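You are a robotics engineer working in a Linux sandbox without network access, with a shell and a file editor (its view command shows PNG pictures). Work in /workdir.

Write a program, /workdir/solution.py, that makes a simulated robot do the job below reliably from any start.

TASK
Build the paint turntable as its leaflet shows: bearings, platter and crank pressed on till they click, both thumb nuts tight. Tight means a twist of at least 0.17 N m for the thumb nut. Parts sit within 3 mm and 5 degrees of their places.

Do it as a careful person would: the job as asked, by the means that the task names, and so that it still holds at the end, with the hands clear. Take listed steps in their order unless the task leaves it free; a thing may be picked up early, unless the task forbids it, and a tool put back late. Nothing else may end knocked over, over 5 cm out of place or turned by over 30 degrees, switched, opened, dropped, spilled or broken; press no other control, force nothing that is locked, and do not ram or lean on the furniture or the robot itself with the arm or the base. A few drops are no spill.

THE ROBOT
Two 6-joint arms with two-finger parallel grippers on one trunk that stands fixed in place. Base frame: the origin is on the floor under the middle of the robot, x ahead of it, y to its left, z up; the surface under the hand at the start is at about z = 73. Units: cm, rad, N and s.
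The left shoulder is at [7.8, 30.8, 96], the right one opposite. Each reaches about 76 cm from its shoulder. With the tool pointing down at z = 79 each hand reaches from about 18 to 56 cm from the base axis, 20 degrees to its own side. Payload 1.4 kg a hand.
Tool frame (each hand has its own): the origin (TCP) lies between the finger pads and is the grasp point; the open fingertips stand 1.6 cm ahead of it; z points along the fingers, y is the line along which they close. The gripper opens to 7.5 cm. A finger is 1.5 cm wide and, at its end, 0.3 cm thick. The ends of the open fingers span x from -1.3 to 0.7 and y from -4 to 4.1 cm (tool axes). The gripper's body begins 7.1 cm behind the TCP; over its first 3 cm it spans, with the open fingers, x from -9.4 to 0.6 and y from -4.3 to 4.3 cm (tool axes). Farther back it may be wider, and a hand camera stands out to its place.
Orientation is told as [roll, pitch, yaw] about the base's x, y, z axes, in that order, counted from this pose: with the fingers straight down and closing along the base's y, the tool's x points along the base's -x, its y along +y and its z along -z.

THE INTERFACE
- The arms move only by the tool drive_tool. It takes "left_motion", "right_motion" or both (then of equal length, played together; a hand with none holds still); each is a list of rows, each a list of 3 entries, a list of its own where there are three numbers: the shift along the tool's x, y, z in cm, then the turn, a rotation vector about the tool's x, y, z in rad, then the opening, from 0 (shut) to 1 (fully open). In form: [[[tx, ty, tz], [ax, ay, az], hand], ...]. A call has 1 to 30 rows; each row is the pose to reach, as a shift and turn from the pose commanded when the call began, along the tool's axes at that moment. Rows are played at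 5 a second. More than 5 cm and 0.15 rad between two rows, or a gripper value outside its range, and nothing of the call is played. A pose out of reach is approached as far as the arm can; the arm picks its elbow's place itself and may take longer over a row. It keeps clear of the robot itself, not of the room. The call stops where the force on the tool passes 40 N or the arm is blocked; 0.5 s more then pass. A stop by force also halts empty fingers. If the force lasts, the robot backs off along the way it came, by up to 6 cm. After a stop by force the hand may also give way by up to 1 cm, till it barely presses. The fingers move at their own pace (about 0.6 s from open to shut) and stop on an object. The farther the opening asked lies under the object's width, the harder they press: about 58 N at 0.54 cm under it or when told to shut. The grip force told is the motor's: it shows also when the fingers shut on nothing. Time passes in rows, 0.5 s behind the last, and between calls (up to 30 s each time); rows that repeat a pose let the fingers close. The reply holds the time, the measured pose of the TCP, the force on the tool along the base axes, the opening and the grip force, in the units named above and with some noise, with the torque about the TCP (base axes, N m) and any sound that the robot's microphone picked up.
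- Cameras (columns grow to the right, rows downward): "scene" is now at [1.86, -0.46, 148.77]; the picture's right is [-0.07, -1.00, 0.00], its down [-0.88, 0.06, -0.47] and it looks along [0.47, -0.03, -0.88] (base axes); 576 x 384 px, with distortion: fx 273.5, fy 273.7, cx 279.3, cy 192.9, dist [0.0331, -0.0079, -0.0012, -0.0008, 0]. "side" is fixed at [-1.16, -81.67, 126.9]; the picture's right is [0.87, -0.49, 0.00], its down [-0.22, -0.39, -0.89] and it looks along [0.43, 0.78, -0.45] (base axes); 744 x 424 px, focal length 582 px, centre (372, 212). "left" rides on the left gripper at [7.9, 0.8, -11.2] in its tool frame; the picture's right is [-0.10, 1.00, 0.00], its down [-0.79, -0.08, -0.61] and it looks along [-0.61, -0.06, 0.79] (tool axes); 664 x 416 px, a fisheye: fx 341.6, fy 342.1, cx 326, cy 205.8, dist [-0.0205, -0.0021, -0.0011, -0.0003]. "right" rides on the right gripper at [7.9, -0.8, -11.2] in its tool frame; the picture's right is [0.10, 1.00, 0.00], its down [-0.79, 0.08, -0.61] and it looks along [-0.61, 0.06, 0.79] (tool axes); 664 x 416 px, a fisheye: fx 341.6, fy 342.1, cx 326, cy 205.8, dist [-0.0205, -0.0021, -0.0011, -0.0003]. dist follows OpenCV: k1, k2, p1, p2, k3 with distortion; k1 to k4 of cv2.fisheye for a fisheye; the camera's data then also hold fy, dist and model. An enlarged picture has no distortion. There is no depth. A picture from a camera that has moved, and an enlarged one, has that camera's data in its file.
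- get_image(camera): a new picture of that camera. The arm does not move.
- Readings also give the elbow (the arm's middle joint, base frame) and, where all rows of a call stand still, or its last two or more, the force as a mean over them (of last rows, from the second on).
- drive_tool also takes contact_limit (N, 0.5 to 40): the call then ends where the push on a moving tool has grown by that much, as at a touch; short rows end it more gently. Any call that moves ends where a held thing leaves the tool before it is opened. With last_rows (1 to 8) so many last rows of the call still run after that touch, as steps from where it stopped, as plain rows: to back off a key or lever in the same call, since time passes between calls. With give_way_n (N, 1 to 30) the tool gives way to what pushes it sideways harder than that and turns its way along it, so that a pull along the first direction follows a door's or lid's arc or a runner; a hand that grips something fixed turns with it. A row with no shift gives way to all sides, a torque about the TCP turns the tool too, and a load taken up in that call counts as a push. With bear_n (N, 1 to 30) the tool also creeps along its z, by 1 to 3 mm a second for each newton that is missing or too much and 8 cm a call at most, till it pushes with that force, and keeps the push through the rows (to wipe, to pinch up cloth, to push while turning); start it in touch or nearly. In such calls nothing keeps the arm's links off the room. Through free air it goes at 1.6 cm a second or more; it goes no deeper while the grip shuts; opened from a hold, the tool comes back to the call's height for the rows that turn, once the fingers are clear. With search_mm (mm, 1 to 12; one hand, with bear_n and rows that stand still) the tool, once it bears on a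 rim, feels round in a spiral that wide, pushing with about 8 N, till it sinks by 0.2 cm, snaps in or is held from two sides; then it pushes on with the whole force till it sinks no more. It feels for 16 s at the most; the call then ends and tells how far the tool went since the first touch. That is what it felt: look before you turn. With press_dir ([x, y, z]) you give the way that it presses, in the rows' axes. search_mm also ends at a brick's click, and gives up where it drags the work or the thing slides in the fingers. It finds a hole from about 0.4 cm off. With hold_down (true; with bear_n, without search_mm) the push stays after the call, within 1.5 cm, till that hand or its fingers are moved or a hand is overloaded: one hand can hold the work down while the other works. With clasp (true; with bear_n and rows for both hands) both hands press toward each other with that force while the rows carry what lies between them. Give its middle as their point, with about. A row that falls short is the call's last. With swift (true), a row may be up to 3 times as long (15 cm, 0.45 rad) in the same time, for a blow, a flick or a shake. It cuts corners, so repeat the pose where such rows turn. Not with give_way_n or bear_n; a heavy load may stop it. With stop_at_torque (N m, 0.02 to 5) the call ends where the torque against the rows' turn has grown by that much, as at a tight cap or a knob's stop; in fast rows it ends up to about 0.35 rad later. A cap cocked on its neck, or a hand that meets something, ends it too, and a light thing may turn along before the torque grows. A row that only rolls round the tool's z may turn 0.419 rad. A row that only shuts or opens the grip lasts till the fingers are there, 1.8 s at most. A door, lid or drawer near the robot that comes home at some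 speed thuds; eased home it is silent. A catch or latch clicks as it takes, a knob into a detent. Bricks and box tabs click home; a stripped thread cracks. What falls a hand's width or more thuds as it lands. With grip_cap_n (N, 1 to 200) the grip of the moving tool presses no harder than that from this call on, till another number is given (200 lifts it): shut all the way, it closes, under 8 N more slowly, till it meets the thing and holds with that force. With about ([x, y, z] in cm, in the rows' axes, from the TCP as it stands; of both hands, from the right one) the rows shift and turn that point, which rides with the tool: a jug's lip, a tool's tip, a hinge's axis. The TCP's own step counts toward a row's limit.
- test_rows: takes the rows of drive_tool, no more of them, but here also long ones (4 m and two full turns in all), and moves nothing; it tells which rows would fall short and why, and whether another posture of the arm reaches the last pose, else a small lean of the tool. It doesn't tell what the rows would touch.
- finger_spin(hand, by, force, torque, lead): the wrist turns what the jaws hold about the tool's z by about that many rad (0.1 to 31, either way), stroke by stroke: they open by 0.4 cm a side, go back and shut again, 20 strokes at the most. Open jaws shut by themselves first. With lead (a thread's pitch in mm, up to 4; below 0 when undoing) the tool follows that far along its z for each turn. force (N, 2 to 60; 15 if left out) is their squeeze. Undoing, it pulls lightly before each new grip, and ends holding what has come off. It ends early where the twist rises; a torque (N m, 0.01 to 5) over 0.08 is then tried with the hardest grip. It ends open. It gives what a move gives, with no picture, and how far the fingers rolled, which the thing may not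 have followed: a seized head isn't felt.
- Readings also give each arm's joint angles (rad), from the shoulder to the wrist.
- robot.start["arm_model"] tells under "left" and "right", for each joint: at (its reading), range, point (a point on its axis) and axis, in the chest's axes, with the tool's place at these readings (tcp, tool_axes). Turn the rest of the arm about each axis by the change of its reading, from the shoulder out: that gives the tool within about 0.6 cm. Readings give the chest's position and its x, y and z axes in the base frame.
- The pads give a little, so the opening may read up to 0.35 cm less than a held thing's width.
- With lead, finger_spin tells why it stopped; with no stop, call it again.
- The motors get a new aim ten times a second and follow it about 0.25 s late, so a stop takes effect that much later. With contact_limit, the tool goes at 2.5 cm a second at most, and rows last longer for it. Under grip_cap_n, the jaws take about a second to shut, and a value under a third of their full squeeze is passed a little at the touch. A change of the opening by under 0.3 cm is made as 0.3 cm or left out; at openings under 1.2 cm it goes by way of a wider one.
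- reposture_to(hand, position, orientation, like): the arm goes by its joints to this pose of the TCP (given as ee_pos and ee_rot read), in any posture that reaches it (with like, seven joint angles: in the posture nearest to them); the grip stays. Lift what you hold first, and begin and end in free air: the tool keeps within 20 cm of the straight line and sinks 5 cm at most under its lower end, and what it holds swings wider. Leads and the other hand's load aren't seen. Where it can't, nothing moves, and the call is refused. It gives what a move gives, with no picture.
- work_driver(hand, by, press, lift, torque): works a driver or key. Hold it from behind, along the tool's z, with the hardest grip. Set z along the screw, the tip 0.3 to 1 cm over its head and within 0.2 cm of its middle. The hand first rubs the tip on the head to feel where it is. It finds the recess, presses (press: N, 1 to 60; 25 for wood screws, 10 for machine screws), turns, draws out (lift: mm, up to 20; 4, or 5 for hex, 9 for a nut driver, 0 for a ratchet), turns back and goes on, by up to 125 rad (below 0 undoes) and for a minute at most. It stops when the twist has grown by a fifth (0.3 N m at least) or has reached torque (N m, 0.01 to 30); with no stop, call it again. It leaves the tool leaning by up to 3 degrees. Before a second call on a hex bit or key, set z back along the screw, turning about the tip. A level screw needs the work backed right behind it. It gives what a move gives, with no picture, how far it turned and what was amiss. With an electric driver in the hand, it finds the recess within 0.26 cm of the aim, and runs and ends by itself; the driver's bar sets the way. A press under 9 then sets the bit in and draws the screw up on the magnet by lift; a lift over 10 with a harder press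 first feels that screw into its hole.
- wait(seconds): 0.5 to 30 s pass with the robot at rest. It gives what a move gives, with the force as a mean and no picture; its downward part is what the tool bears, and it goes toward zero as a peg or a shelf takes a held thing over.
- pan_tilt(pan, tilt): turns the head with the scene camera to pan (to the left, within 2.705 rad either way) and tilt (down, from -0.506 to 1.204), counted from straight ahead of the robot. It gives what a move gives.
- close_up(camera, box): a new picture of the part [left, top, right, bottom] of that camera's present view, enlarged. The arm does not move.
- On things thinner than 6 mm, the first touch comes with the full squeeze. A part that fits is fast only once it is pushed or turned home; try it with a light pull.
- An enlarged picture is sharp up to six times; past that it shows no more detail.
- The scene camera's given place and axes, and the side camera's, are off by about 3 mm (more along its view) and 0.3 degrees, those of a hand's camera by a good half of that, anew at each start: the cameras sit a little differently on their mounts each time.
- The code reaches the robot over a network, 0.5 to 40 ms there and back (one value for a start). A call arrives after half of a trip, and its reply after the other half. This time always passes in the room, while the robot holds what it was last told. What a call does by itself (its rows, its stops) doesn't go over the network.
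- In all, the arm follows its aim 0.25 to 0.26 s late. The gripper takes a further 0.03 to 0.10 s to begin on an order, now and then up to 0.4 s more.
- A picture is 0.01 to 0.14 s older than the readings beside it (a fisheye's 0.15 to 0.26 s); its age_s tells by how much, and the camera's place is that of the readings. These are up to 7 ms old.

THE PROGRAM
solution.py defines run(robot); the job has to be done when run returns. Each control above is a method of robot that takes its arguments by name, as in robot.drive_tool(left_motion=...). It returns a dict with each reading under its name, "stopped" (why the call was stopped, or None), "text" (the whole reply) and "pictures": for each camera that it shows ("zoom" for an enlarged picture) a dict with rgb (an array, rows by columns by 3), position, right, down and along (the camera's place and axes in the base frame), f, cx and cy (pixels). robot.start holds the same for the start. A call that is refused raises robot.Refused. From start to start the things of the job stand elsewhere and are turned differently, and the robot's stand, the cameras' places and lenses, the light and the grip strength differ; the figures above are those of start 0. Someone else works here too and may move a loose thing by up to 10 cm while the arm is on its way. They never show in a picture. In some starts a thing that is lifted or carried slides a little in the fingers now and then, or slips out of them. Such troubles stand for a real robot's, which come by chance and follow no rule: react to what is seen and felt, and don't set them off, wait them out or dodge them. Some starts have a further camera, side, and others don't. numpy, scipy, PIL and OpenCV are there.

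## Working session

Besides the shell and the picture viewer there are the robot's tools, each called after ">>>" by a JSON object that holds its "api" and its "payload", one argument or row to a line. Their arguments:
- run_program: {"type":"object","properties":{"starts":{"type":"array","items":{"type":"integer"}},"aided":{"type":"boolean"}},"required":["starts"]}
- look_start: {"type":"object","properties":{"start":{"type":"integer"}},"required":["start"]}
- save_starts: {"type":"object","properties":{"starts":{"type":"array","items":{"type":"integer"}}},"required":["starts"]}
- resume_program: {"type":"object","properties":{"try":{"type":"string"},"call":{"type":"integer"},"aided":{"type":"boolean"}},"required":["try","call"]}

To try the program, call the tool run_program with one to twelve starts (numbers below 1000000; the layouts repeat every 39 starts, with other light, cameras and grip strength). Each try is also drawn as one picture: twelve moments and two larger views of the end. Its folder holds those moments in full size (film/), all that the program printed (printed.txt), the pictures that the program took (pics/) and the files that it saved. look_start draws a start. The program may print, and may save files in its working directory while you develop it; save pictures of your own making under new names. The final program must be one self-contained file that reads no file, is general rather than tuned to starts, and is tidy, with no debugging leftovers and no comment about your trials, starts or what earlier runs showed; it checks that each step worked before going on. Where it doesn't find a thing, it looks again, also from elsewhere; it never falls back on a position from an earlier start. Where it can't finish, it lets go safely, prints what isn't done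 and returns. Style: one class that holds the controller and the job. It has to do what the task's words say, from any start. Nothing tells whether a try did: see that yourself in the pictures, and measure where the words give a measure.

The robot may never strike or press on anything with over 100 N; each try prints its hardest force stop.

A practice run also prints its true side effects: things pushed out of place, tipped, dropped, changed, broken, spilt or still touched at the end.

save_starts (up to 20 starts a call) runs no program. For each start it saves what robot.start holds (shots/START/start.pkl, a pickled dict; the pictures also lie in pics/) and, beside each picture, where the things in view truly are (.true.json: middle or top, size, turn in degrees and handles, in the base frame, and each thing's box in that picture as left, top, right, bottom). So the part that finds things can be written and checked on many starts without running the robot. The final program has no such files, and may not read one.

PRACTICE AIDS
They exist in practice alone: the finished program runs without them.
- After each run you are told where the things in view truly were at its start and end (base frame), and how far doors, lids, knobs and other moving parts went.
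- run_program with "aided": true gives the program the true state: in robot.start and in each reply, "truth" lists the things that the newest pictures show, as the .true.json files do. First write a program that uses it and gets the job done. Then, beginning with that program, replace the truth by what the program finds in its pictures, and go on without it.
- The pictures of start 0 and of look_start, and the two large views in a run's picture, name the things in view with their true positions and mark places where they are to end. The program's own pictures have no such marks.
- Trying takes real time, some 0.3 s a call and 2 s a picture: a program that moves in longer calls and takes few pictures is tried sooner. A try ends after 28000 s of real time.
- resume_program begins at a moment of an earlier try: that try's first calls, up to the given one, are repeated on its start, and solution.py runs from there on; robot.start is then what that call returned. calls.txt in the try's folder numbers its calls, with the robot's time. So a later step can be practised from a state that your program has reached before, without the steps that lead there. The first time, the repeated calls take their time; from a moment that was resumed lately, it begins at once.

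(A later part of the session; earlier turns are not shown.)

```bash
cd /workdir && wc -l src/* && cat mk.sh
```

```text
  169 src/10_geometry.py
   59 src/20_shapes.py
   83 src/25_parts.py
  221 src/30_vision.py
  176 src/35_survey.py
  147 src/40_planning.py
  201 src/50_control.py
  127 src/55_looking.py
  202 src/60_handling.py
   86 src/65_placing.py
  127 src/70_fitting.py
   69 src/75_nuts.py
   61 src/80_job.py
    4 src/90_run.py
 1732 total
#!/bin/sh
# mk.sh [dev script]: builds solution.py from src (with the dev wrapper and script if one is given)
cd /workdir
if [ -n "$1" ]; then cat src/[1-8]*.py dev/wrap.py "$1" > solution.py; else cat src/*.py > solution.py; fi
python -m py_compile solution.py
```

```bash
cd /workdir && cat src/10_geometry.py src/20_shapes.py src/25_parts.py
```

```text
"""Builds the paint turntable: bearings, gears, sleeves, cover, thumb nuts, platter and crank.

Units are cm, rad, N and s. A pose is a 4 x 4 matrix; a shape is a list of convex pieces, each an array of corners.
"""
from types import SimpleNamespace

import cv2
import numpy as np
from scipy.optimize import least_squares
from scipy.spatial import ConvexHull
from scipy.spatial.transform import Rotation

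DEG = np.pi / 180
TABLE = 73.0
UP = np.array([0.0, 0.0, 1.0])
FULL_GRIP = 200
JOINTS = [0, 1, 3, 4, 5, 6]
PARK = np.array([-1.35, 0.05, 1.8, 1.15, np.pi / 2, 0])
STIFFNESS = np.array([8000, 8000, 8000, 1000, 1000, 1000.0])
inv = np.linalg.inv
norm = np.linalg.norm


# ---------------------------------------------------------------- poses

def pose(shift=(0, 0, 0), turn=(0, 0, 0)):
    """The pose with this origin and this rotation vector."""
    result = np.eye(4)
    result[:3, :3] = cv2.Rodrigues(np.asarray(turn, float))[0]
    result[:3, 3] = shift
    return result


def spin(angle):
    return pose(turn=(0, 0, angle))


def lifted(place, height):
    return pose((0, 0, height)) @ place


def twist(place):
    """Origin and rotation vector of a pose, as six numbers."""
    return np.r_[place[:3, 3], Rotation.from_matrix(place[:3, :3]).as_rotvec()]


def apply(place, points):
    return np.asarray(points, float) @ place[:3, :3].T + place[:3, 3]


def carried(places, points):
    """The same points in each of an array of poses."""
    places = places.astype(np.float32)
    return points.astype(np.float32) @ places[:, :3, :3].transpose(0, 2, 1) + places[:, None, :3, 3]


def heading(place):
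    return np.arctan2(place[1, 0], place[0, 0])


def lean(place):
    """The angle between a pose's z axis and the vertical."""
    return np.arccos(np.clip(place[2, 2], -1, 1))


def wrap(angle, period=2 * np.pi):
    return (angle + period / 2) % period - period / 2


def level(place):
    """A pose set upright where it is."""
    return pose(place[:3, 3]) @ spin(heading(place))


def swung(place):
    """A pose with the same origin and z axis, but not turned about that axis."""
    axis = np.cross(UP, place[:3, 2]) + [1e-12, 0, 0]
    return pose(place[:3, 3], axis / norm(axis) * lean(place))


def between(first, last, count):
    """Poses along the straight line and the shortest turn from one pose to another."""
    shift, turn = last[:3, 3] - first[:3, 3], twist(inv(first) @ last)[3:]
    return np.array([pose(share * shift) @ first @ pose(turn=share * turn) for share in np.linspace(0, 1, count)])


def tool_pose(point, yaw, tilt):
    """Fingers down, then tipped forward by tilt about their closing line, then turned by yaw."""
    return pose(point) @ spin(yaw) @ pose(turn=(0, np.pi - tilt, 0))


# ---------------------------------------------------------------- the arms' kinematics

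def forward(arm, angles):
    """Tool poses and Jacobians for one set of joint angles or an array of them."""
    angles = np.asarray(angles, float)
    link = np.broadcast_to(pose(arm.origin), angles.shape[:-1] + (4, 4))
    axes, points = [], []
    for joint in range(6):
        axes.append(link[..., :3, :3] @ arm.axes[joint])
        points.append(link[..., :3, :3] @ arm.points[joint] + link[..., :3, 3])
        angle = (angles[..., joint] - arm.zero[joint])[..., None, None]
        screw = arm.screws[joint]
        link = link @ (np.eye(4) + np.sin(angle) * screw + (1 - np.cos(angle)) * (screw @ screw))
    tool = link @ arm.tool
    axes, points = np.stack(axes, -1), np.stack(points, -1)
    return tool, np.concatenate([np.cross(axes, tool[..., :3, 3:] - points, axis=-2), axes], -2)


def solve_joints(arm, tools, guess=None, offset=0):
    """Joint readings for an array of tool poses, and how far each set stays inside the joints' ranges.

    offset is what the true angles exceed the readings by.
    """
    tools = np.asarray(tools).reshape(-1, 4, 4)
    if guess is None:
        wrist = tools[:, :3, 3] - 24 * tools[:, :3, 2] - arm.points[0]
        bearing = np.arctan2(wrist[:, 1], wrist[:, 0])
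        yaw = np.arctan2(-tools[:, 0, 1], tools[:, 1, 1])
        angles = np.tile([0, 0.7, 1.7, 0.6, np.pi / 2, 0], (len(tools), 1))
        angles[:, 0] = bearing * arm.axes[0, 2]
        angles[:, 5] = wrap(yaw - bearing) * -arm.axes[0, 2]
    else:
        angles = np.broadcast_to(guess, (len(tools), 6)).copy()
    for _ in range(25):
        now, jacobian = forward(arm, angles + offset)
        turn = Rotation.from_matrix(tools[:, :3, :3] @ now[:, :3, :3].transpose(0, 2, 1)).as_rotvec()
        error = np.c_[tools[:, :3, 3] - now[:, :3, 3], turn]
        if np.abs(error).max() < 1e-5:
            break
        step = np.linalg.solve(jacobian, error[..., None])[..., 0]
        angles += step / np.maximum(1, np.abs(step).max(1, keepdims=True) / 0.35)
        angles[:, 2] = np.maximum(angles[:, 2], 0.3)
    room = np.minimum(angles - arm.limits[:, 0], arm.limits[:, 1] - angles).min(1)
    return angles, np.where(np.abs(error).max(1) < 1e-3, room, -1)


def make_arm(name, start):
    """The kinematic model and the controller's state of one arm."""
    model, chest = start['arm_model'][name], np.array(start['chest position'])
    axes = np.array(model['axis'])[JOINTS]
    axes /= norm(axes, axis=1, keepdims=True)
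    points = np.array(model['point'])[JOINTS] + chest
    screws = np.zeros((6, 4, 4))
    screws[:, :3, :3] = np.cross(np.eye(3), axes[:, None])
    screws[:, :3, 3] = np.cross(points, axes)
    tool = pose(np.array(model['tcp']) + chest, Rotation.from_matrix(np.array(model['tool_axes']).T).as_rotvec())
    limits = np.array(model['range'])[JOINTS]
    limits[2, 0] = 0.42
    zero = np.array(model['at'])[JOINTS]
    return SimpleNamespace(name=name, axes=axes, points=points, screws=screws, tool=tool, limits=limits, zero=zero,
                           read=zero.copy(), aim=zero.copy(), origin=np.zeros(3), offset=np.zeros(6), sag=np.zeros(6),
                           friction=np.array([0.42, 1.35, 0.9, 0.7, 0.7, 0.6]) * DEG,
                           breakaway=np.array([0.8, 2.0, 1.4, 1.15, 1.15, 0.9]) * DEG,
                           opening=7.5, width=7.5, squeeze=FULL_GRIP, mount=None, held=None, grip=None, span=None)


def joint_offsets(arm, seen, prior):
    """The offsets that make (readings, pose in the tool's frame) of a level thing agree, and that thing's pose."""
    def placed(values):
        return pose(values[6:9]) @ prior @ spin(values[9])

    def misses(values):
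        views = [twist(inv(placed(values)) @ forward(arm, read + values[:6])[0] @ local) for read, local in seen]
        return np.r_[(np.array(views) / [0.2, 0.2, 0.2, 0.012, 0.007, 0.007]).ravel(),
                     values / ([2.5 * DEG] * 6 + [0.4, 0.4, 0.25, 0.008])]

    values = least_squares(misses, np.r_[arm.offset, 0, 0, 0, 0]).x
    return values[:6], placed(values)
# ---------------------------------------------------------------- shapes

def ring(radius, z, x=0.0, corners=40):
    angles = np.arange(corners) * 2 * np.pi / corners
    return np.c_[x + radius * np.cos(angles), radius * np.sin(angles), np.full(corners, float(z))]


def turned(*profile, x=0.0, corners=40):
    """A convex solid of revolution from (radius, height) pairs."""
    return np.vstack([ring(radius, z, x, corners) for radius, z in profile])


def block(xs, ys, zs):
    return np.array([[x, y, z] for x in xs for y in ys for z in zs], float)


def skin(pieces, spacing):
    """Points spread over the faces of convex pieces."""
    points = []
    for piece in pieces:
        for triangle in piece[ConvexHull(piece).simplices]:
            count = int(norm(triangle - np.roll(triangle, 1, 0), axis=1).max() / spacing) + 1
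            shares = np.array([[i, j, count - i - j] for i in range(count + 1) for j in range(count + 1 - i)])
            points.append(shares @ triangle / count)
    points = np.vstack(pieces + points)
    return points[np.unique(np.round(points / spacing), axis=0, return_index=True)[1]]


def patch(pieces, tone, behind=(), within=()):
    """An area of one colour: its pieces, the tone that is higher inside than outside, pieces that may hide it,
    and openings through which alone it is seen."""
    return SimpleNamespace(pieces=pieces, tone=tone, behind=list(behind), within=list(within))


BLUE, GREEN, YELLOW = np.array([-1, 0, 1.0]), np.array([-0.5, 1, -0.5]), np.array([0.5, 0.5, -1])
RED, DARK, PALE, ANY = np.array([1, -1.0, 0]), np.full(3, -0.25), np.array([-0.9, 0.1, 1.1]), np.zeros(3)

FINGER = [np.array([[x, y, z] for x, ys, z in corners for y in ys]) for corners in (
    [(0.62, (0, 0.28), 1.6), (-0.52, (0, 0.28), 1.6), (0.63, (0, 0.77), -1.13), (-2.96, (0.07, 0.55), -1.13)],
    [(0.63, (0, 0.77), -1.13), (-2.96, (0.07, 0.55), -1.13), (0.64, (0.19, 2.42), -5.1), (-5, (0.14, 2.2), -5.1)])]
FINGER_WEB = [np.array([[x, y, z] for x, ys, z in corners for y in ys]) for corners in (
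    [(-0.58, (0, 0.28), 1.6), (-2.7, (0.1, 0.5), -0.3), (-5, (0.2, 1.0), -2.3), (-5, (0.2, 2.2), -5.1)],
    [(-5, (0.2, 1.0), -2.3), (-9.9, (0.2, 2.0), -4.1), (-9.9, (0.2, 2.4), -7), (0.6, (0.2, 2.4), -7),
     (0.6, (0.2, 2.4), -5.1)])]
PALM = [block((-10, 0.7), (-4.3, 4.3), (-8.6, -5.9)), turned((3.1, -8.6), (4.2, -28), x=-4.4, corners=12)]
CAMERA = [block((7.3, 10.3), (-2.2, 2.2), (-13.8, -10.8)), block((-1, 8), (-1.3, 1.3), (-12.9, -12))]
PLATFORM_EDGE = np.array([15.2, 89.3])
PAD = np.array([0.1, 0, 1.15])
FINGER_SKIN = np.vstack([skin(FINGER[:1], 0.5), skin(FINGER[1:] + FINGER_WEB, 1.2)])
BODY_SKIN = skin(PALM + CAMERA, 2.0)


def fingers(width):
    return [(piece + [0, width / 2, 0]) * [1, side, 1] for piece in FINGER for side in (1, -1)]


def hand_points(width):
    finger = FINGER_SKIN + [0, width / 2, 0]
    return np.vstack([finger, finger * [1, -1, 1], BODY_SKIN])


# ---------------------------------------------------------------- the kit; each part's origin is the middle of its foot

def gear_pieces(teeth, hexagon):
    pitch = teeth / 10
    tooth = np.array([[pitch + x, side * y, z] for side in (1, -1) for x, y, zs in (
        (-0.28, 0.12, (1.135, 2.02)), (-0.02, 0.133, (1.135, 2.02)), (0.18, 0.043, (1.135, 2.02)),
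        (0.095, 0.015, (0.985, 2.17)), (-0.28, 0.025, (0.985, 2.17))) for z in zs])
    pieces = [turned((0.39, 0), (0.49, 0.1), (0.49, 1)), turned((pitch - 0.24, 0.985), (pitch - 0.24, 2.17))]
    if hexagon:
        pieces += [turned((0.59, 2.17), (0.59, 3.35)), turned((0.58, 3.35), (0.58, 4.41), (0.36, 4.68), corners=6)]
    else:
        pieces += [turned((0.59, 2.17), (0.59, 3.15), (0.42, 3.37))]
    return pieces + [apply(spin(2 * np.pi * k / teeth), tooth) for k in range(teeth)]


def kind(name, pieces, patches, spot, colour, least, period=0.0, bulk=None):
    """A sort of part.

    spot is the length, width and height of the area that shows it up, colour its ranges of yellow, red and dark
    against the table, least the lowest score of a fit that counts as a find, and period the turn after which it
    looks the same (0 if it is round).
    """
    corners = np.vstack(pieces)
    return SimpleNamespace(name=name, pieces=pieces, patches=patches, spot=spot, colour=np.array(colour), least=least,
                           period=period, bulk=bulk or pieces, corners=corners, height=corners[:, 2].max(),
                           middle=(corners.min(0) + corners.max(0)) / 2)


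def gear_kind(name, teeth, hexagon, tone, colour):
    pieces = gear_pieces(teeth, hexagon)
    bulk = [turned((teeth / 10 + 0.2, 1), (teeth / 10 + 0.2, 2.17)), turned((0.6, 0), (0.6, 4.68 if hexagon else 3.37))]
    return kind(name, pieces, [patch(pieces, tone)], (teeth / 5, teeth / 5, 1.6), colour, 0.36, 2 * np.pi / teeth, bulk)


POCKETS, STUDS = (-4.265, 0.39, 3.83), (-9.48, 9.48)
GREY, BRASS = [(-0.5, -0.15), (-0.2, 0), (-0.6, 0.15)], [(0.2, 3), (-0.1, 0.32), (-0.5, 1.2)]
PLATE = [block((-11.25, 11.25), (-3, 3), (-1.6, 0))]
POSTS = [turned((0.285, 0), (0.285, 3.82), (0.185, 3.92), x=x, corners=16) for x in STUDS]
BASE = kind('base', PLATE + POSTS,
            [patch([PLATE[0][1::2]], PALE, POSTS), patch([ring(1.42, 0, x) for x in POCKETS], ANY, POSTS), patch(POSTS, ANY)],
            (22.5, 6, 1.6), GREY, 0.25, 2 * np.pi)
RACE = [turned((1.23, 0), (1.3, 0.07), (1.3, 0.73), (1.23, 0.8))]
BEARING = kind('bearing', RACE, [patch([ring(1.112, 0.8)], RED), patch([ring(0.727, 0.8)], -RED), patch(RACE, ANY)],
               (2.3, 2.3, 0.8), [(-0.3, 0.6), (0.2, 2), (-0.3, 1)], 0.3)
GEARS = [gear_kind('blue gear', 26, True, BLUE, [(-3, -0.6), (-2, -0.2), (-0.2, 2)]),
         gear_kind('yellow gear', 20, False, YELLOW, [(0.35, 3), (-0.15, 0.2), (-0.5, 1.2)]),
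         gear_kind('green gear', 14, True, GREEN, [(-0.45, 1.2), (-3, -0.4), (0, 2)])]
TUBE = [turned((0.74, 0), (0.79, 0.05), (0.79, 1.95), (0.74, 2))]
SLEEVE = kind('sleeve', TUBE, [patch(TUBE, DARK)], (1.8, 1.8, 1.2), [(-0.7, 0.9), (-0.3, 0.16), (0.45, 3)], 0.42)
PANE = [block((-10.65, 10.65), (-1.59, 1.59), (0, 0.8))]
BORES = [[ring(0.645, z, x) for x in POCKETS] + [ring(0.34, z, x) for x in STUDS] for z in (0.19, 0.66)]
COVER = kind('cover', PANE, [patch(PANE, BLUE), patch(BORES[0], -BLUE, within=BORES[1]), patch(BORES[1], -BLUE, within=BORES[0])],
             (21.3, 3.4, 1.8), [(-0.6, -0.15), (-0.4, -0.15), (-0.4, 0.4)], 0.25, 2 * np.pi)
KNOB = [turned((1.12, 0.34), (1.2, 0.42), (1.2, 1.32), (1.12, 1.4)), turned((0.74, 0), (0.74, 0.34))]
NUT = kind('thumb nut', KNOB, [patch(KNOB, YELLOW), patch([ring(0.41, 1.4)], ANY)], (2.5, 2.5, 0.9), BRASS, 0.5)
DISC = [turned((2.67, 1.2), (2.77, 1.3), (2.77, 2.0), (2.67, 2.1)), turned((1.1, 0), (1.1, 1.2))]
PLATTER = kind('platter', DISC, [patch(DISC, PALE), patch([ring(2.485, 2.1)], DARK), patch([ring(2.39, 2.1)], -DARK)],
               (5.6, 5.6, 1.8), GREY, 0.24)
LEVER = [turned((0.94, 0), (1, 0.06), (1, 1.54), (0.94, 1.6)),
         np.vstack([block((0.5, 3.46), (-0.58, 0.58), (0, 0.8)), block((0.5, 3.46), (-0.64, 0.64), (0.06, 0.74))])]
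HANDLE = [turned((0.63, 0.8), (0.63, 2.82), (0.45, 3), x=2.8)]
CRANK = kind('crank', LEVER + HANDLE, [patch(LEVER, RED, HANDLE), patch(HANDLE, DARK, LEVER)], (4, 4, 1),
             [(-0.2, 1.3), (0.5, 3), (0, 2)], 0.55, 2 * np.pi)
KIT = [BASE, COVER, *GEARS, PLATTER, CRANK, BEARING, BEARING, BEARING, SLEEVE, SLEEVE, NUT, NUT]

# How each part is gripped: the lowest height for the fingertips, the width between the pads, the places along the
# part's x, the headings of the hand (all for a round grip), and the lean from which the part still settles on its foot.
for kinds, floor, width, places, headings, settles in (
        ([BEARING], 0.22, 2.6, [0], None, 45), (GEARS, 2.4, 1.18, [0], None, 45), ([SLEEVE], 0.7, 1.58, [0], None, 22),
        ([COVER], 0.05, 3.2, [0, -2, 2, -4, 4], [0, np.pi], 30), ([NUT], 0.45, 2.4, [0], None, 28),
        ([PLATTER], 1.1, 5.54, [0], None, 25), ([CRANK], 0.35, 4.46, [1.23], [np.pi / 2, -np.pi / 2], 27)):
    for each in kinds:
        each.hold = SimpleNamespace(floor=floor, width=width, places=places, headings=headings, settles=settles * DEG)

# The leaflet: each part with its place along the base, and the heights of its foot when seated and at first touch.
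LEAFLET = ([(BEARING, x, -0.5, -0.07) for x in POCKETS] + [(gear, x, -0.5, 0.22) for gear, x in zip(GEARS, POCKETS)]
           + [(SLEEVE, x, 0, 3.8) for x in STUDS] + [(COVER, 0, 2, 3.95)] + [(NUT, x, 2.8, 3.9) for x in STUDS]
           + [(PLATTER, POCKETS[0], 2.95, 4.1), (CRANK, POCKETS[2], 2.95, 4.1)])
HEXAGON_END = [turned((0.55, 3.3), (0.55, 4.41), (0.33, 4.68), corners=16)]
SHAFT_ENDS = [patch(HEXAGON_END, BLUE), patch([ring(0.59, 3.2)], YELLOW), patch(HEXAGON_END, GREEN)]
COVER_REST = [block((-8, 8), (-2.8, 2.8), (-1.2, 0.3))]
```

```bash
cd /workdir && cat src/30_vision.py src/35_survey.py
```

```text
# ---------------------------------------------------------------- fitting a shape to a picture

def make_view(picture, camera):
    """An enlarged (undistorted) picture with the pose of its camera."""
    return SimpleNamespace(image=cv2.GaussianBlur(picture['rgb'].astype(np.float32), (0, 0), 0.7), camera=camera,
                           f=float(picture['f']), centre=np.array([picture['cx'], picture['cy']], float))


def camera_of(picture):
    axes = np.array([picture['right'], picture['down'], picture['along']]).T
    return pose(picture['position'], Rotation.from_matrix(axes).as_rotvec())


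def shrunk(view, factor):
    if factor > 0.8:
        return view
    image = cv2.resize(view.image, None, fx=factor, fy=factor, interpolation=cv2.INTER_AREA)
    return SimpleNamespace(image=image, camera=view.camera, f=view.f * factor, centre=(view.centre + 0.5) * factor - 0.5)


def window(view, points, margin):
    """The part of a view that shows these points and so many cm around them."""
    points = apply(inv(view.camera), points)
    flat, size = pixels(view, points), np.array(view.image.shape[1::-1])
    pad = margin * view.f / max(np.median(points[:, 2]), 5) + 16
    low = np.clip(flat.min(0) - pad, 0, size - 32).astype(int)
    high = np.clip(flat.max(0) + pad, low + 32, size).astype(int)
    return SimpleNamespace(image=view.image[low[1]:high[1], low[0]:high[0]], camera=view.camera, f=view.f,
                           centre=view.centre - low)


def pixels(view, points):
    """Where points given in the camera's frame appear."""
    return view.centre + view.f * points[..., :2] / np.maximum(points[..., 2:], 0.5)


def ray_to_level(view, pixel, height):
    """The point at this height that appears at this pixel."""
    ray = view.camera[:3, :3] @ np.r_[(pixel - view.centre) / view.f, 1]
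    return view.camera[:3, 3] + ray * (height - view.camera[2, 3]) / ray[2]


def tone_of(colours, tone):
    """A weighted sum of the colours' logarithms; its steps do not depend on colour cast or exposure."""
    return np.log(colours + 12) @ np.asarray(tone, np.float32)


def sample(image, places):
    places = places.astype(np.float32)
    return cv2.remap(image, places[..., 0], places[..., 1], cv2.INTER_LINEAR, borderMode=cv2.BORDER_REPLICATE)


def paint(view, place, pieces, mask=None):
    """Draws pieces into a mask. Returns it with the corners of each piece's outline, in the camera's frame."""
    if mask is None:
        mask = np.zeros(view.image.shape[:2], np.uint8)
    to_camera, loops = inv(view.camera) @ place, []
    for piece in pieces:
        corners = apply(to_camera, piece)
        flat = pixels(view, corners).astype(np.float32)
        order = cv2.convexHull(flat, returnPoints=False)[:, 0]
        cv2.fillConvexPoly(mask, np.round(flat[order] * 16).astype(np.int32), 1, cv2.LINE_8, 4)
        loops.append(corners[order])
    return mask, loops


def outline(view, place, patches, hidden=None):
    """Points on the visible borders of a thing's patches: camera-frame points, outward normals and tones."""
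    height, width = view.image.shape[:2]
    found = []
    for patch in patches:
        mask, loops = paint(view, place, patch.pieces)
        begin, end = np.vstack(loops), np.vstack([np.roll(loop, -1, 0) for loop in loops])
        length = np.r_[0, np.cumsum(norm(end - begin, axis=1))]
        step = max(2.5 * np.median(begin[:, 2]) / view.f, length[-1] / (150 + 40 * len(loops)))
        along = np.arange(step / 2, length[-1], step)
        side = np.searchsorted(length, along) - 1
        share = (along - length[side]) / (length[side + 1] - length[side])
        points = begin[side] + share[:, None] * (end - begin)[side]
        flat = pixels(view, points)
        tangent = pixels(view, points + 1e-3 * (end - begin)[side]) - flat
        normal = tangent[:, ::-1] * [1, -1] / (norm(tangent, axis=1, keepdims=True) + 1e-12)
        keep = (flat > 3).all(1) & (flat < [width - 4, height - 4]).all(1) & (points[:, 2] > 2)
        points, flat, normal = points[keep], flat[keep], normal[keep]
        cover = paint(view, place, patch.behind, None if hidden is None else hidden.copy())[0]
        outer, inner = (np.round(flat + shift * normal).astype(int)[:, ::-1].T for shift in (2, -2))
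        keep = (mask[tuple(outer)] | cover[tuple(outer)] | cover[tuple(inner)]) == 0
        if patch.within:
            keep &= paint(view, place, patch.within)[0][tuple(inner)] > 0
        found.append(np.c_[points, normal, np.tile(patch.tone, (len(points), 1))][keep])
    found = np.vstack(found)
    return found[:, :3], found[:, 3:5], found[:, 5:]


def find_edges(view, flat, normal, tones, reach):
    """For each border point, the offset along its normal of the best edge and that edge's strength (0 to 1)."""
    offsets = np.arange(-reach - 2, reach + 2.01, 0.5)
    colours = sample(view.image, flat[:, None] + offsets[:, None] * normal[:, None])
    tone = np.einsum('ijk,ik->ij', np.log(colours + 12), tones)
    slope = norm(colours[:, 2:-4] - colours[:, 4:-2], axis=2) + norm(colours[:, 1:-5] - colours[:, 5:-1], axis=2)
    drop = np.maximum(tone[:, :-6] - tone[:, 6:], 0)
    drop = np.where(tones.any(1)[:, None], drop, slope / 250)
    strength = drop / (drop + 0.12) * slope / (slope + 12)
    offsets = offsets[3:-3]
    peak = (slope[:, 1:-1] >= slope[:, :-2]) & (slope[:, 1:-1] > slope[:, 2:])
    best = np.argmax(peak * (strength * np.exp(-0.5 * (offsets / reach) ** 2))[:, 1:-1], 1) + 1
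    rows = np.arange(len(flat))
    before, top, after = (slope[rows, best + k] for k in (-1, 0, 1))
    fine = np.clip(0.5 * (before - after) / np.minimum(before - 2 * top + after, -1e-6), -1, 1)
    return offsets[best] + 0.5 * fine, strength[rows, best] * peak[rows, best - 1]


def refine(view, place, patches, prior, spread, hidden=None, reaches=(5, 3, 2, 2)):
    """Moves a pose until the outline lies on the picture's edges, weighed against a prior pose.

    spread holds the prior's standard deviations along and about its own axes.
    Returns the pose, the share of the outline that edges bear out, and the number of border points seen.
    """
    score, count = 0.0, 0
    for reach in reaches:
        points, normal, tones = outline(view, place, patches, hidden)
        if len(points) < 12:
            return place, 0.0, 0
        offset, strength = find_edges(view, pixels(view, points), normal, tones, reach)
        goal = (pixels(view, points) * normal).sum(1) + offset
        local = apply(inv(place) @ view.camera, points)
        for _ in range(4):
            to_camera = inv(view.camera) @ place
            points = apply(to_camera, local)
            miss = goal - (pixels(view, points) * normal).sum(1)
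            pull = np.c_[normal, -(normal * points[:, :2]).sum(1) / points[:, 2]] * (view.f / points[:, 2:])
            pull = pull @ to_camera[:3, :3]
            jacobian = np.c_[pull, np.cross(local, pull)]
            weight = strength / (1 + (miss / (0.3 * reach)) ** 2) / (0.4 * reach ** 2)
            stiffness = 1 / np.asarray(spread) ** 2
            step = np.linalg.solve(jacobian.T @ (jacobian * weight[:, None]) + np.diag(stiffness),
                                   jacobian.T @ (weight * miss) - stiffness * twist(inv(prior) @ place))
            place = place @ pose(step[:3], step[3:])
        score, count = float(np.mean(strength * np.exp(-0.5 * (miss / 0.9) ** 2))), len(points)
    return place, score, count


def slide(view, place, patches, reach, hidden=None):
    """The shift across the line of sight, up to reach, that puts the outline best on the picture's edges."""
    points, normal, tones = outline(view, place, patches, hidden)
    if len(points) < 12:
        return place, 0.0
    depth = np.median(points[:, 2])
    span = int(reach * view.f / depth) + 1
    flat = np.round(pixels(view, points)).astype(int)
    low, high = flat.min(0), flat.max(0) + 1
    pad = span + 3
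    around = cv2.copyMakeBorder(view.image, pad, pad, pad, pad, cv2.BORDER_REPLICATE)
    around = cv2.GaussianBlur(around[low[1]:high[1] + 2 * pad, low[0]:high[0] + 2 * pad], (0, 0), 0.9)
    total = np.zeros((2 * span + 1, 2 * span + 1), np.float32)
    for tone in np.unique(tones[tones.any(1)], axis=0):
        shade = tone_of(around, tone)
        field = np.dstack([cv2.Sobel(shade, -1, 1, 0), cv2.Sobel(shade, -1, 0, 1)])[3:-3, 3:-3]
        field /= norm(field, axis=2, keepdims=True) + 0.25
        template = np.zeros((high[1] - low[1], high[0] - low[0], 2), np.float32)
        chosen = (tones == tone).all(1)
        np.add.at(template, tuple((flat[chosen] - low)[:, ::-1].T), -normal[chosen])
        total += cv2.matchTemplate(field, template, cv2.TM_CCORR) / len(points)
    shifts = np.arange(-span, span + 1)
    total *= 1 - 0.15 * (shifts ** 2 + shifts[:, None] ** 2) / span ** 2
    _, score, _, best = cv2.minMaxLoc(total)
    shift = view.camera[:3, :3] @ np.r_[(np.array(best) - span) * depth / view.f, 0]
    return pose(shift) @ place, score


def seen_aside(view, place, shifted):
    """A pose swung about the camera till it appears where the shifted one does."""
    first, second = (each[:3, 3] - view.camera[:3, 3] for each in (place, shifted))
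    swing = pose(view.camera[:3, 3], np.cross(first / norm(first), second / norm(second)))
    return swing @ pose(-view.camera[:3, 3]) @ place


def fit(view, guesses, patches, reach, spread, blockers=()):
    """The best fit of a thing among guesses that may be off by reach. blockers are (pose, pieces) in the way."""
    depth = apply(inv(view.camera), guesses[0][:3, 3])[2]
    corners = np.vstack([piece for patch in patches for piece in patch.pieces])
    view = window(view, np.vstack([apply(guess, corners) for guess in guesses]), reach + 0.3)
    levels = [shrunk(view, depth / view.f / size) for size in (0.07, 0.03)] + [view]
    masks = []
    for each in levels:
        mask = np.zeros(each.image.shape[:2], np.uint8)
        for place, pieces in blockers:
            paint(each, place, pieces, mask)
        margin = 2 * int(0.08 * each.f / depth + 1) + 1
        masks.append(cv2.dilate(mask, np.ones((margin, margin), np.uint8)))
    slid = sorted(((*slide(levels[0], guess, patches, reach, masks[0]), guess) for guess in guesses),
                  key=lambda entry: -entry[1])
    starts = [(place, guess, (4, 2.5, 2)) for place, _, guess in slid[:4]]
    if norm(np.ptp(corners, axis=0)) * max(spread[3:]) > 0.9:
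        starts += [(start, guess, reaches) for place, guess, _ in starts for start in (place, seen_aside(view, guess, place))
                   for reaches in ((8, 6, 4, 3, 2), (14, 11, 8, 6, 4, 3, 2))]
    rough = [(*refine(levels[0], place, patches, guess, spread, masks[0], reaches), guess) for place, guess, reaches in starts]
    place, score, count, guess = max(rough, key=lambda entry: entry[1])
    for k in (1, 2):
        if levels[k] is not levels[k - 1] and levels[k].f > levels[k - 1].f:
            place, score, count = refine(levels[k], place, patches, guess, spread, masks[k], (3, 2, 2))
    return SimpleNamespace(place=place, score=score, count=count)


def mosaic(pictures):
    """Joins enlarged pictures from one resting camera into one view."""
    f = float(np.mean([picture['f'] for picture in pictures]))
    sizes = [np.array(picture['rgb'].shape[1::-1]) for picture in pictures]
    centres = [np.array([picture['cx'], picture['cy']]) for picture in pictures]
    low = np.min([-centre * f / picture['f'] for centre, picture in zip(centres, pictures)], 0)
    high = np.max([(size - centre) * f / picture['f'] for size, centre, picture in zip(sizes, centres, pictures)], 0)
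    size = tuple(int(extent) for extent in high - low)
    total = np.zeros(size[::-1] + (4,), np.float32)
    for centre, picture in zip(centres, pictures):
        rows, columns = (np.minimum(np.arange(n), np.arange(n)[::-1]) for n in picture['rgb'].shape[:2])
        weight = np.outer(rows, columns)[..., None].astype(np.float32)
        scale = f / picture['f']
        total += cv2.warpAffine(np.dstack([picture['rgb'] * weight, weight]), np.c_[scale * np.eye(2), -low - scale * centre], size)
    joined = {'rgb': total[..., :3] / np.maximum(total[..., 3:], 1e-3), 'f': f, 'cx': -low[0], 'cy': -low[1]}
    return make_view(joined, camera_of(pictures[0]))



# ---------------------------------------------------------------- finding the kit on the table

CELL, GRID_ORIGIN, GRID_SHAPE = 0.25, np.array([5.0, -75.0]), (340, 520)
GRID = np.dstack(np.meshgrid(*map(np.arange, GRID_SHAPE), indexing='ij')) * CELL + GRID_ORIGIN


def disc(radius):
    return cv2.getStructuringElement(cv2.MORPH_ELLIPSE, (2 * round(radius) + 1,) * 2)


def morphed(mask, operation, radius):
    """A grid mask eroded, dilated, opened or closed by a radius in cm."""
    return cv2.morphologyEx(mask.astype(np.uint8), operation, disc(radius / CELL)) > 0


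def areas_over(mask, area):
    """The connected areas of a grid mask that are larger than area, with their holes filled."""
    loops = cv2.findContours(mask.astype(np.uint8), cv2.RETR_EXTERNAL, cv2.CHAIN_APPROX_SIMPLE)[0]
    large = [loop for loop in loops if cv2.contourArea(loop) * CELL ** 2 > area]
    return cv2.drawContours(np.zeros(GRID_SHAPE, np.uint8), large, -1, 1, -1) > 0


def from_above(view, image, height):
    """An image as it would appear on the grid if all that it shows lay so high above the table; 0 outside it."""
    points = apply(inv(view.camera), np.dstack([GRID, np.full(GRID_SHAPE, TABLE + height)]))
    return cv2.remap(image, pixels(view, points).astype(np.float32), None, cv2.INTER_LINEAR)


def against_table(view):
    """How much more yellow, red and dark than the table each pixel is."""
    tones = tone_of(view.image, np.array([YELLOW, RED, DARK]).T)
    above = from_above(view, tones, 0)
    near = (np.abs(GRID - [50, -15]) < [18, 25]).all(2) & above.any(2)
    return tones - np.median(above[near], axis=0)


def coloured(tones, kind):
    return ((tones > kind.colour[:, 0]) & (tones < kind.colour[:, 1])).all(-1)


def spots(view, tones, kind, allowed, count):
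    """The places that stand out most in a part's colour and size, each with the heading of its length."""
    length, width, height = kind.spot
    leading = np.abs(kind.colour.mean(1)).argmax()
    strength = from_above(view, np.sqrt(np.abs(tones[..., leading])) * coloured(tones, kind), height)
    span = np.arange(-int(length / CELL * 0.5 + 6), int(length / CELL * 0.5 + 6) + 1) * CELL
    x, y = np.meshgrid(span, span, indexing='ij')
    headings, responses = np.arange(0, np.pi, 4 * DEG if length > width else np.pi), []
    for angle in headings:
        along, across = x * np.cos(angle) + y * np.sin(angle), y * np.cos(angle) - x * np.sin(angle)
        beyond = np.maximum(np.abs(along) - length / 2, np.abs(across) - width / 2) if length > width \
            else np.hypot(x, y) - width / 2
        inner, outer = beyond < 0, (beyond > 0.2) & (beyond < 1.2)
        responses.append(cv2.filter2D(strength, -1, inner / inner.sum() - outer / outer.sum()))
    response, found = np.max(responses, 0) * allowed, []
    while len(found) < count and response.max() > 0.06:
        cell = np.unravel_index(response.argmax(), GRID_SHAPE)
        found.append((np.r_[GRID[cell], TABLE + height], headings[np.argmax([each[cell] for each in responses])]))
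        response[norm(GRID - GRID[cell], axis=2) < max(0.6 * length, 2)] = 0
    return found


def attitudes(kind, length):
    """Ways in which a part may rest, in groups from likely to unlikely."""
    def around(count, tip, rolls=(0,)):
        return [spin(2 * np.pi * k / count) @ pose(turn=(tip * DEG, 0, 0)) @ spin(roll)
                for k in range(count) for roll in rolls]

    if kind in (BASE, COVER):
        return [[spin(length), spin(length + np.pi)]]
    if kind is CRANK:
        return [around(24, 90, (-0.12, np.pi + 0.12)) + around(24, 0), around(24, 180) + around(24, 135, (np.pi / 2,))]
    if kind in GEARS:
        rolls = (0, kind.period / 2)
        return [around(1, 0, np.arange(3) * kind.period / 3) + around(10, 24, rolls),
                [turn for tip in (41, 90, 113, 138) for turn in around(16, tip, rolls)]]
    return [around(1, 0), around(1, 180) + around(12, 90) + around(8, 25)]


def cell_of(points):
    """The grid's row and column under each point."""
    cells = np.clip(np.round((points[..., :2] - GRID_ORIGIN) / CELL).astype(int), 0, np.array(GRID_SHAPE) - 1)
    return cells[..., 0], cells[..., 1]


def floor_under(view, point, ground):
    """The level on which a thing stands that would be at this point if it stood on the table."""
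    pixel = pixels(view, apply(inv(view.camera), point))
    rises = [rise for rise in np.arange(0.2, 8, 0.2) if ground[cell_of(ray_to_level(view, pixel, point[2] + rise))] > rise - 0.1]
    return TABLE + max(rises, default=0)


def resting(view, kind, turn, point, floor):
    """The pose with this turn that stands on the floor and has its middle in line with point."""
    corners = apply(turn, kind.corners - kind.middle)
    middle = ray_to_level(view, pixels(view, apply(inv(view.camera), point)), floor - corners[:, 2].min())
    return pose(middle) @ turn @ pose(-kind.middle)


def sighting(view, tones, kind, point, length, floor, blockers):
    """The best fit of a part near a point. Its score counts both the outline and the colour inside it."""
    best = None
    for turns in attitudes(kind, length):
        guesses = [resting(view, kind, turn, point, floor) for turn in turns]
        tip = 0.08 if kind in GEARS + [CRANK] else 0.02
        match = fit(view, guesses, kind.patches, 1.2, [0.8, 0.8, 0.8, tip, tip, 0.1], blockers)
        inside = paint(view, match.place, kind.patches[0].pieces)[0]
        if kind is BEARING:
            inside &= 1 - paint(view, match.place, kind.patches[1].pieces)[0]
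        for place, pieces in blockers:
            inside &= 1 - paint(view, place, pieces)[0]
        match.score *= min(1, coloured(tones[inside > 0], kind).sum() / (0.7 * inside.sum() + 20))
        if best is None or match.score > best.score + 0.05:
            best = match
        if best.score > 0.42 or best.score < 0.2 and kind not in GEARS:
            break
    best.place = resting(view, kind, pose(turn=twist(best.place)[3:]), apply(best.place, kind.middle), floor)
    return best


def find_kit(view, tones, wanted, known, ground, rest):
    """Fits for as many of the wanted parts as can be seen.

    known holds the (pose, pieces) of things to pass over, ground the heights of what a part may lie on, and rest
    the least height at which the cover lies.
    """
    pale = morphed(from_above(view, tones[..., 0], 0) < -0.15, cv2.MORPH_OPEN, 0.5)
    allowed = morphed(~areas_over(pale, 400), cv2.MORPH_DILATE, 1.5) & (np.abs(GRID - [46, -5]) < [31, 55]).all(2)
    found, known = [], list(known)
    for kind in wanted:
        hidden = np.zeros(tones.shape[:2], np.uint8)
        for place, pieces in known:
            paint(view, place, pieces, hidden)
        best = None
        for point, length in spots(view, tones * (1 - cv2.dilate(hidden, disc(2))[..., None]), kind, allowed, 6):
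            floor = max(floor_under(view, point, ground), TABLE + rest * (kind is COVER))
            match = sighting(view, tones, kind, point, length, floor, known)
            if match.score > (best.score if best else kind.least):
                best = match
            if best and best.score > kind.least + 0.08:
                break
        if best:
            found.append(SimpleNamespace(kind=kind, place=best.place, seat=None, score=best.score))
            known.append((best.place, kind.pieces))
    return found


def clutter_map(view, tones, known):
    """The height of all else on the table, as far as one view bounds it, and where the table is bare."""
    yellow, red, dark = np.moveaxis(cv2.GaussianBlur(tones, (0, 0), 1.5), 2, 0)
    parts = np.zeros(tones.shape[:2], np.uint8)
    for place, pieces in known:
        paint(view, place, pieces, parts)
    others = cv2.dilate(parts, disc(7)) == 0
    tall = ((yellow < -0.16) | (red > 0.3)) & others
    odd = tall | ((yellow + 2 * red > 0.24) | (dark > 0.7)) & others

    def at(mask, height):
        return from_above(view, mask.astype(np.float32), height) > 0.4

    bare = areas_over(at(~odd, 0), 1000) & at(~odd, 0)
    depth = np.cumsum(bare, 0) * CELL
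    standing = depth > 3
    for height in (0, 1.5):
        solid = morphed(morphed(at(odd, height) & (depth > 3), cv2.MORPH_OPEN, 0.25), cv2.MORPH_CLOSE, 0.75)
        solid |= at(~others, height) & morphed(solid, cv2.MORPH_CLOSE, 3.5)
        standing &= areas_over(solid, 5)
    heights = 1.7 * standing.astype(np.float32)
    for height in range(3, 11):
        standing &= at(tall, height)
        heights[standing] = height + 0.2
    wall = morphed(areas_over(at(tall, 0), 200) & (depth > 20), cv2.MORPH_OPEN, 2)
    heights[np.cumsum(wall, 0) > 0] = 30
    return heights, bare
```

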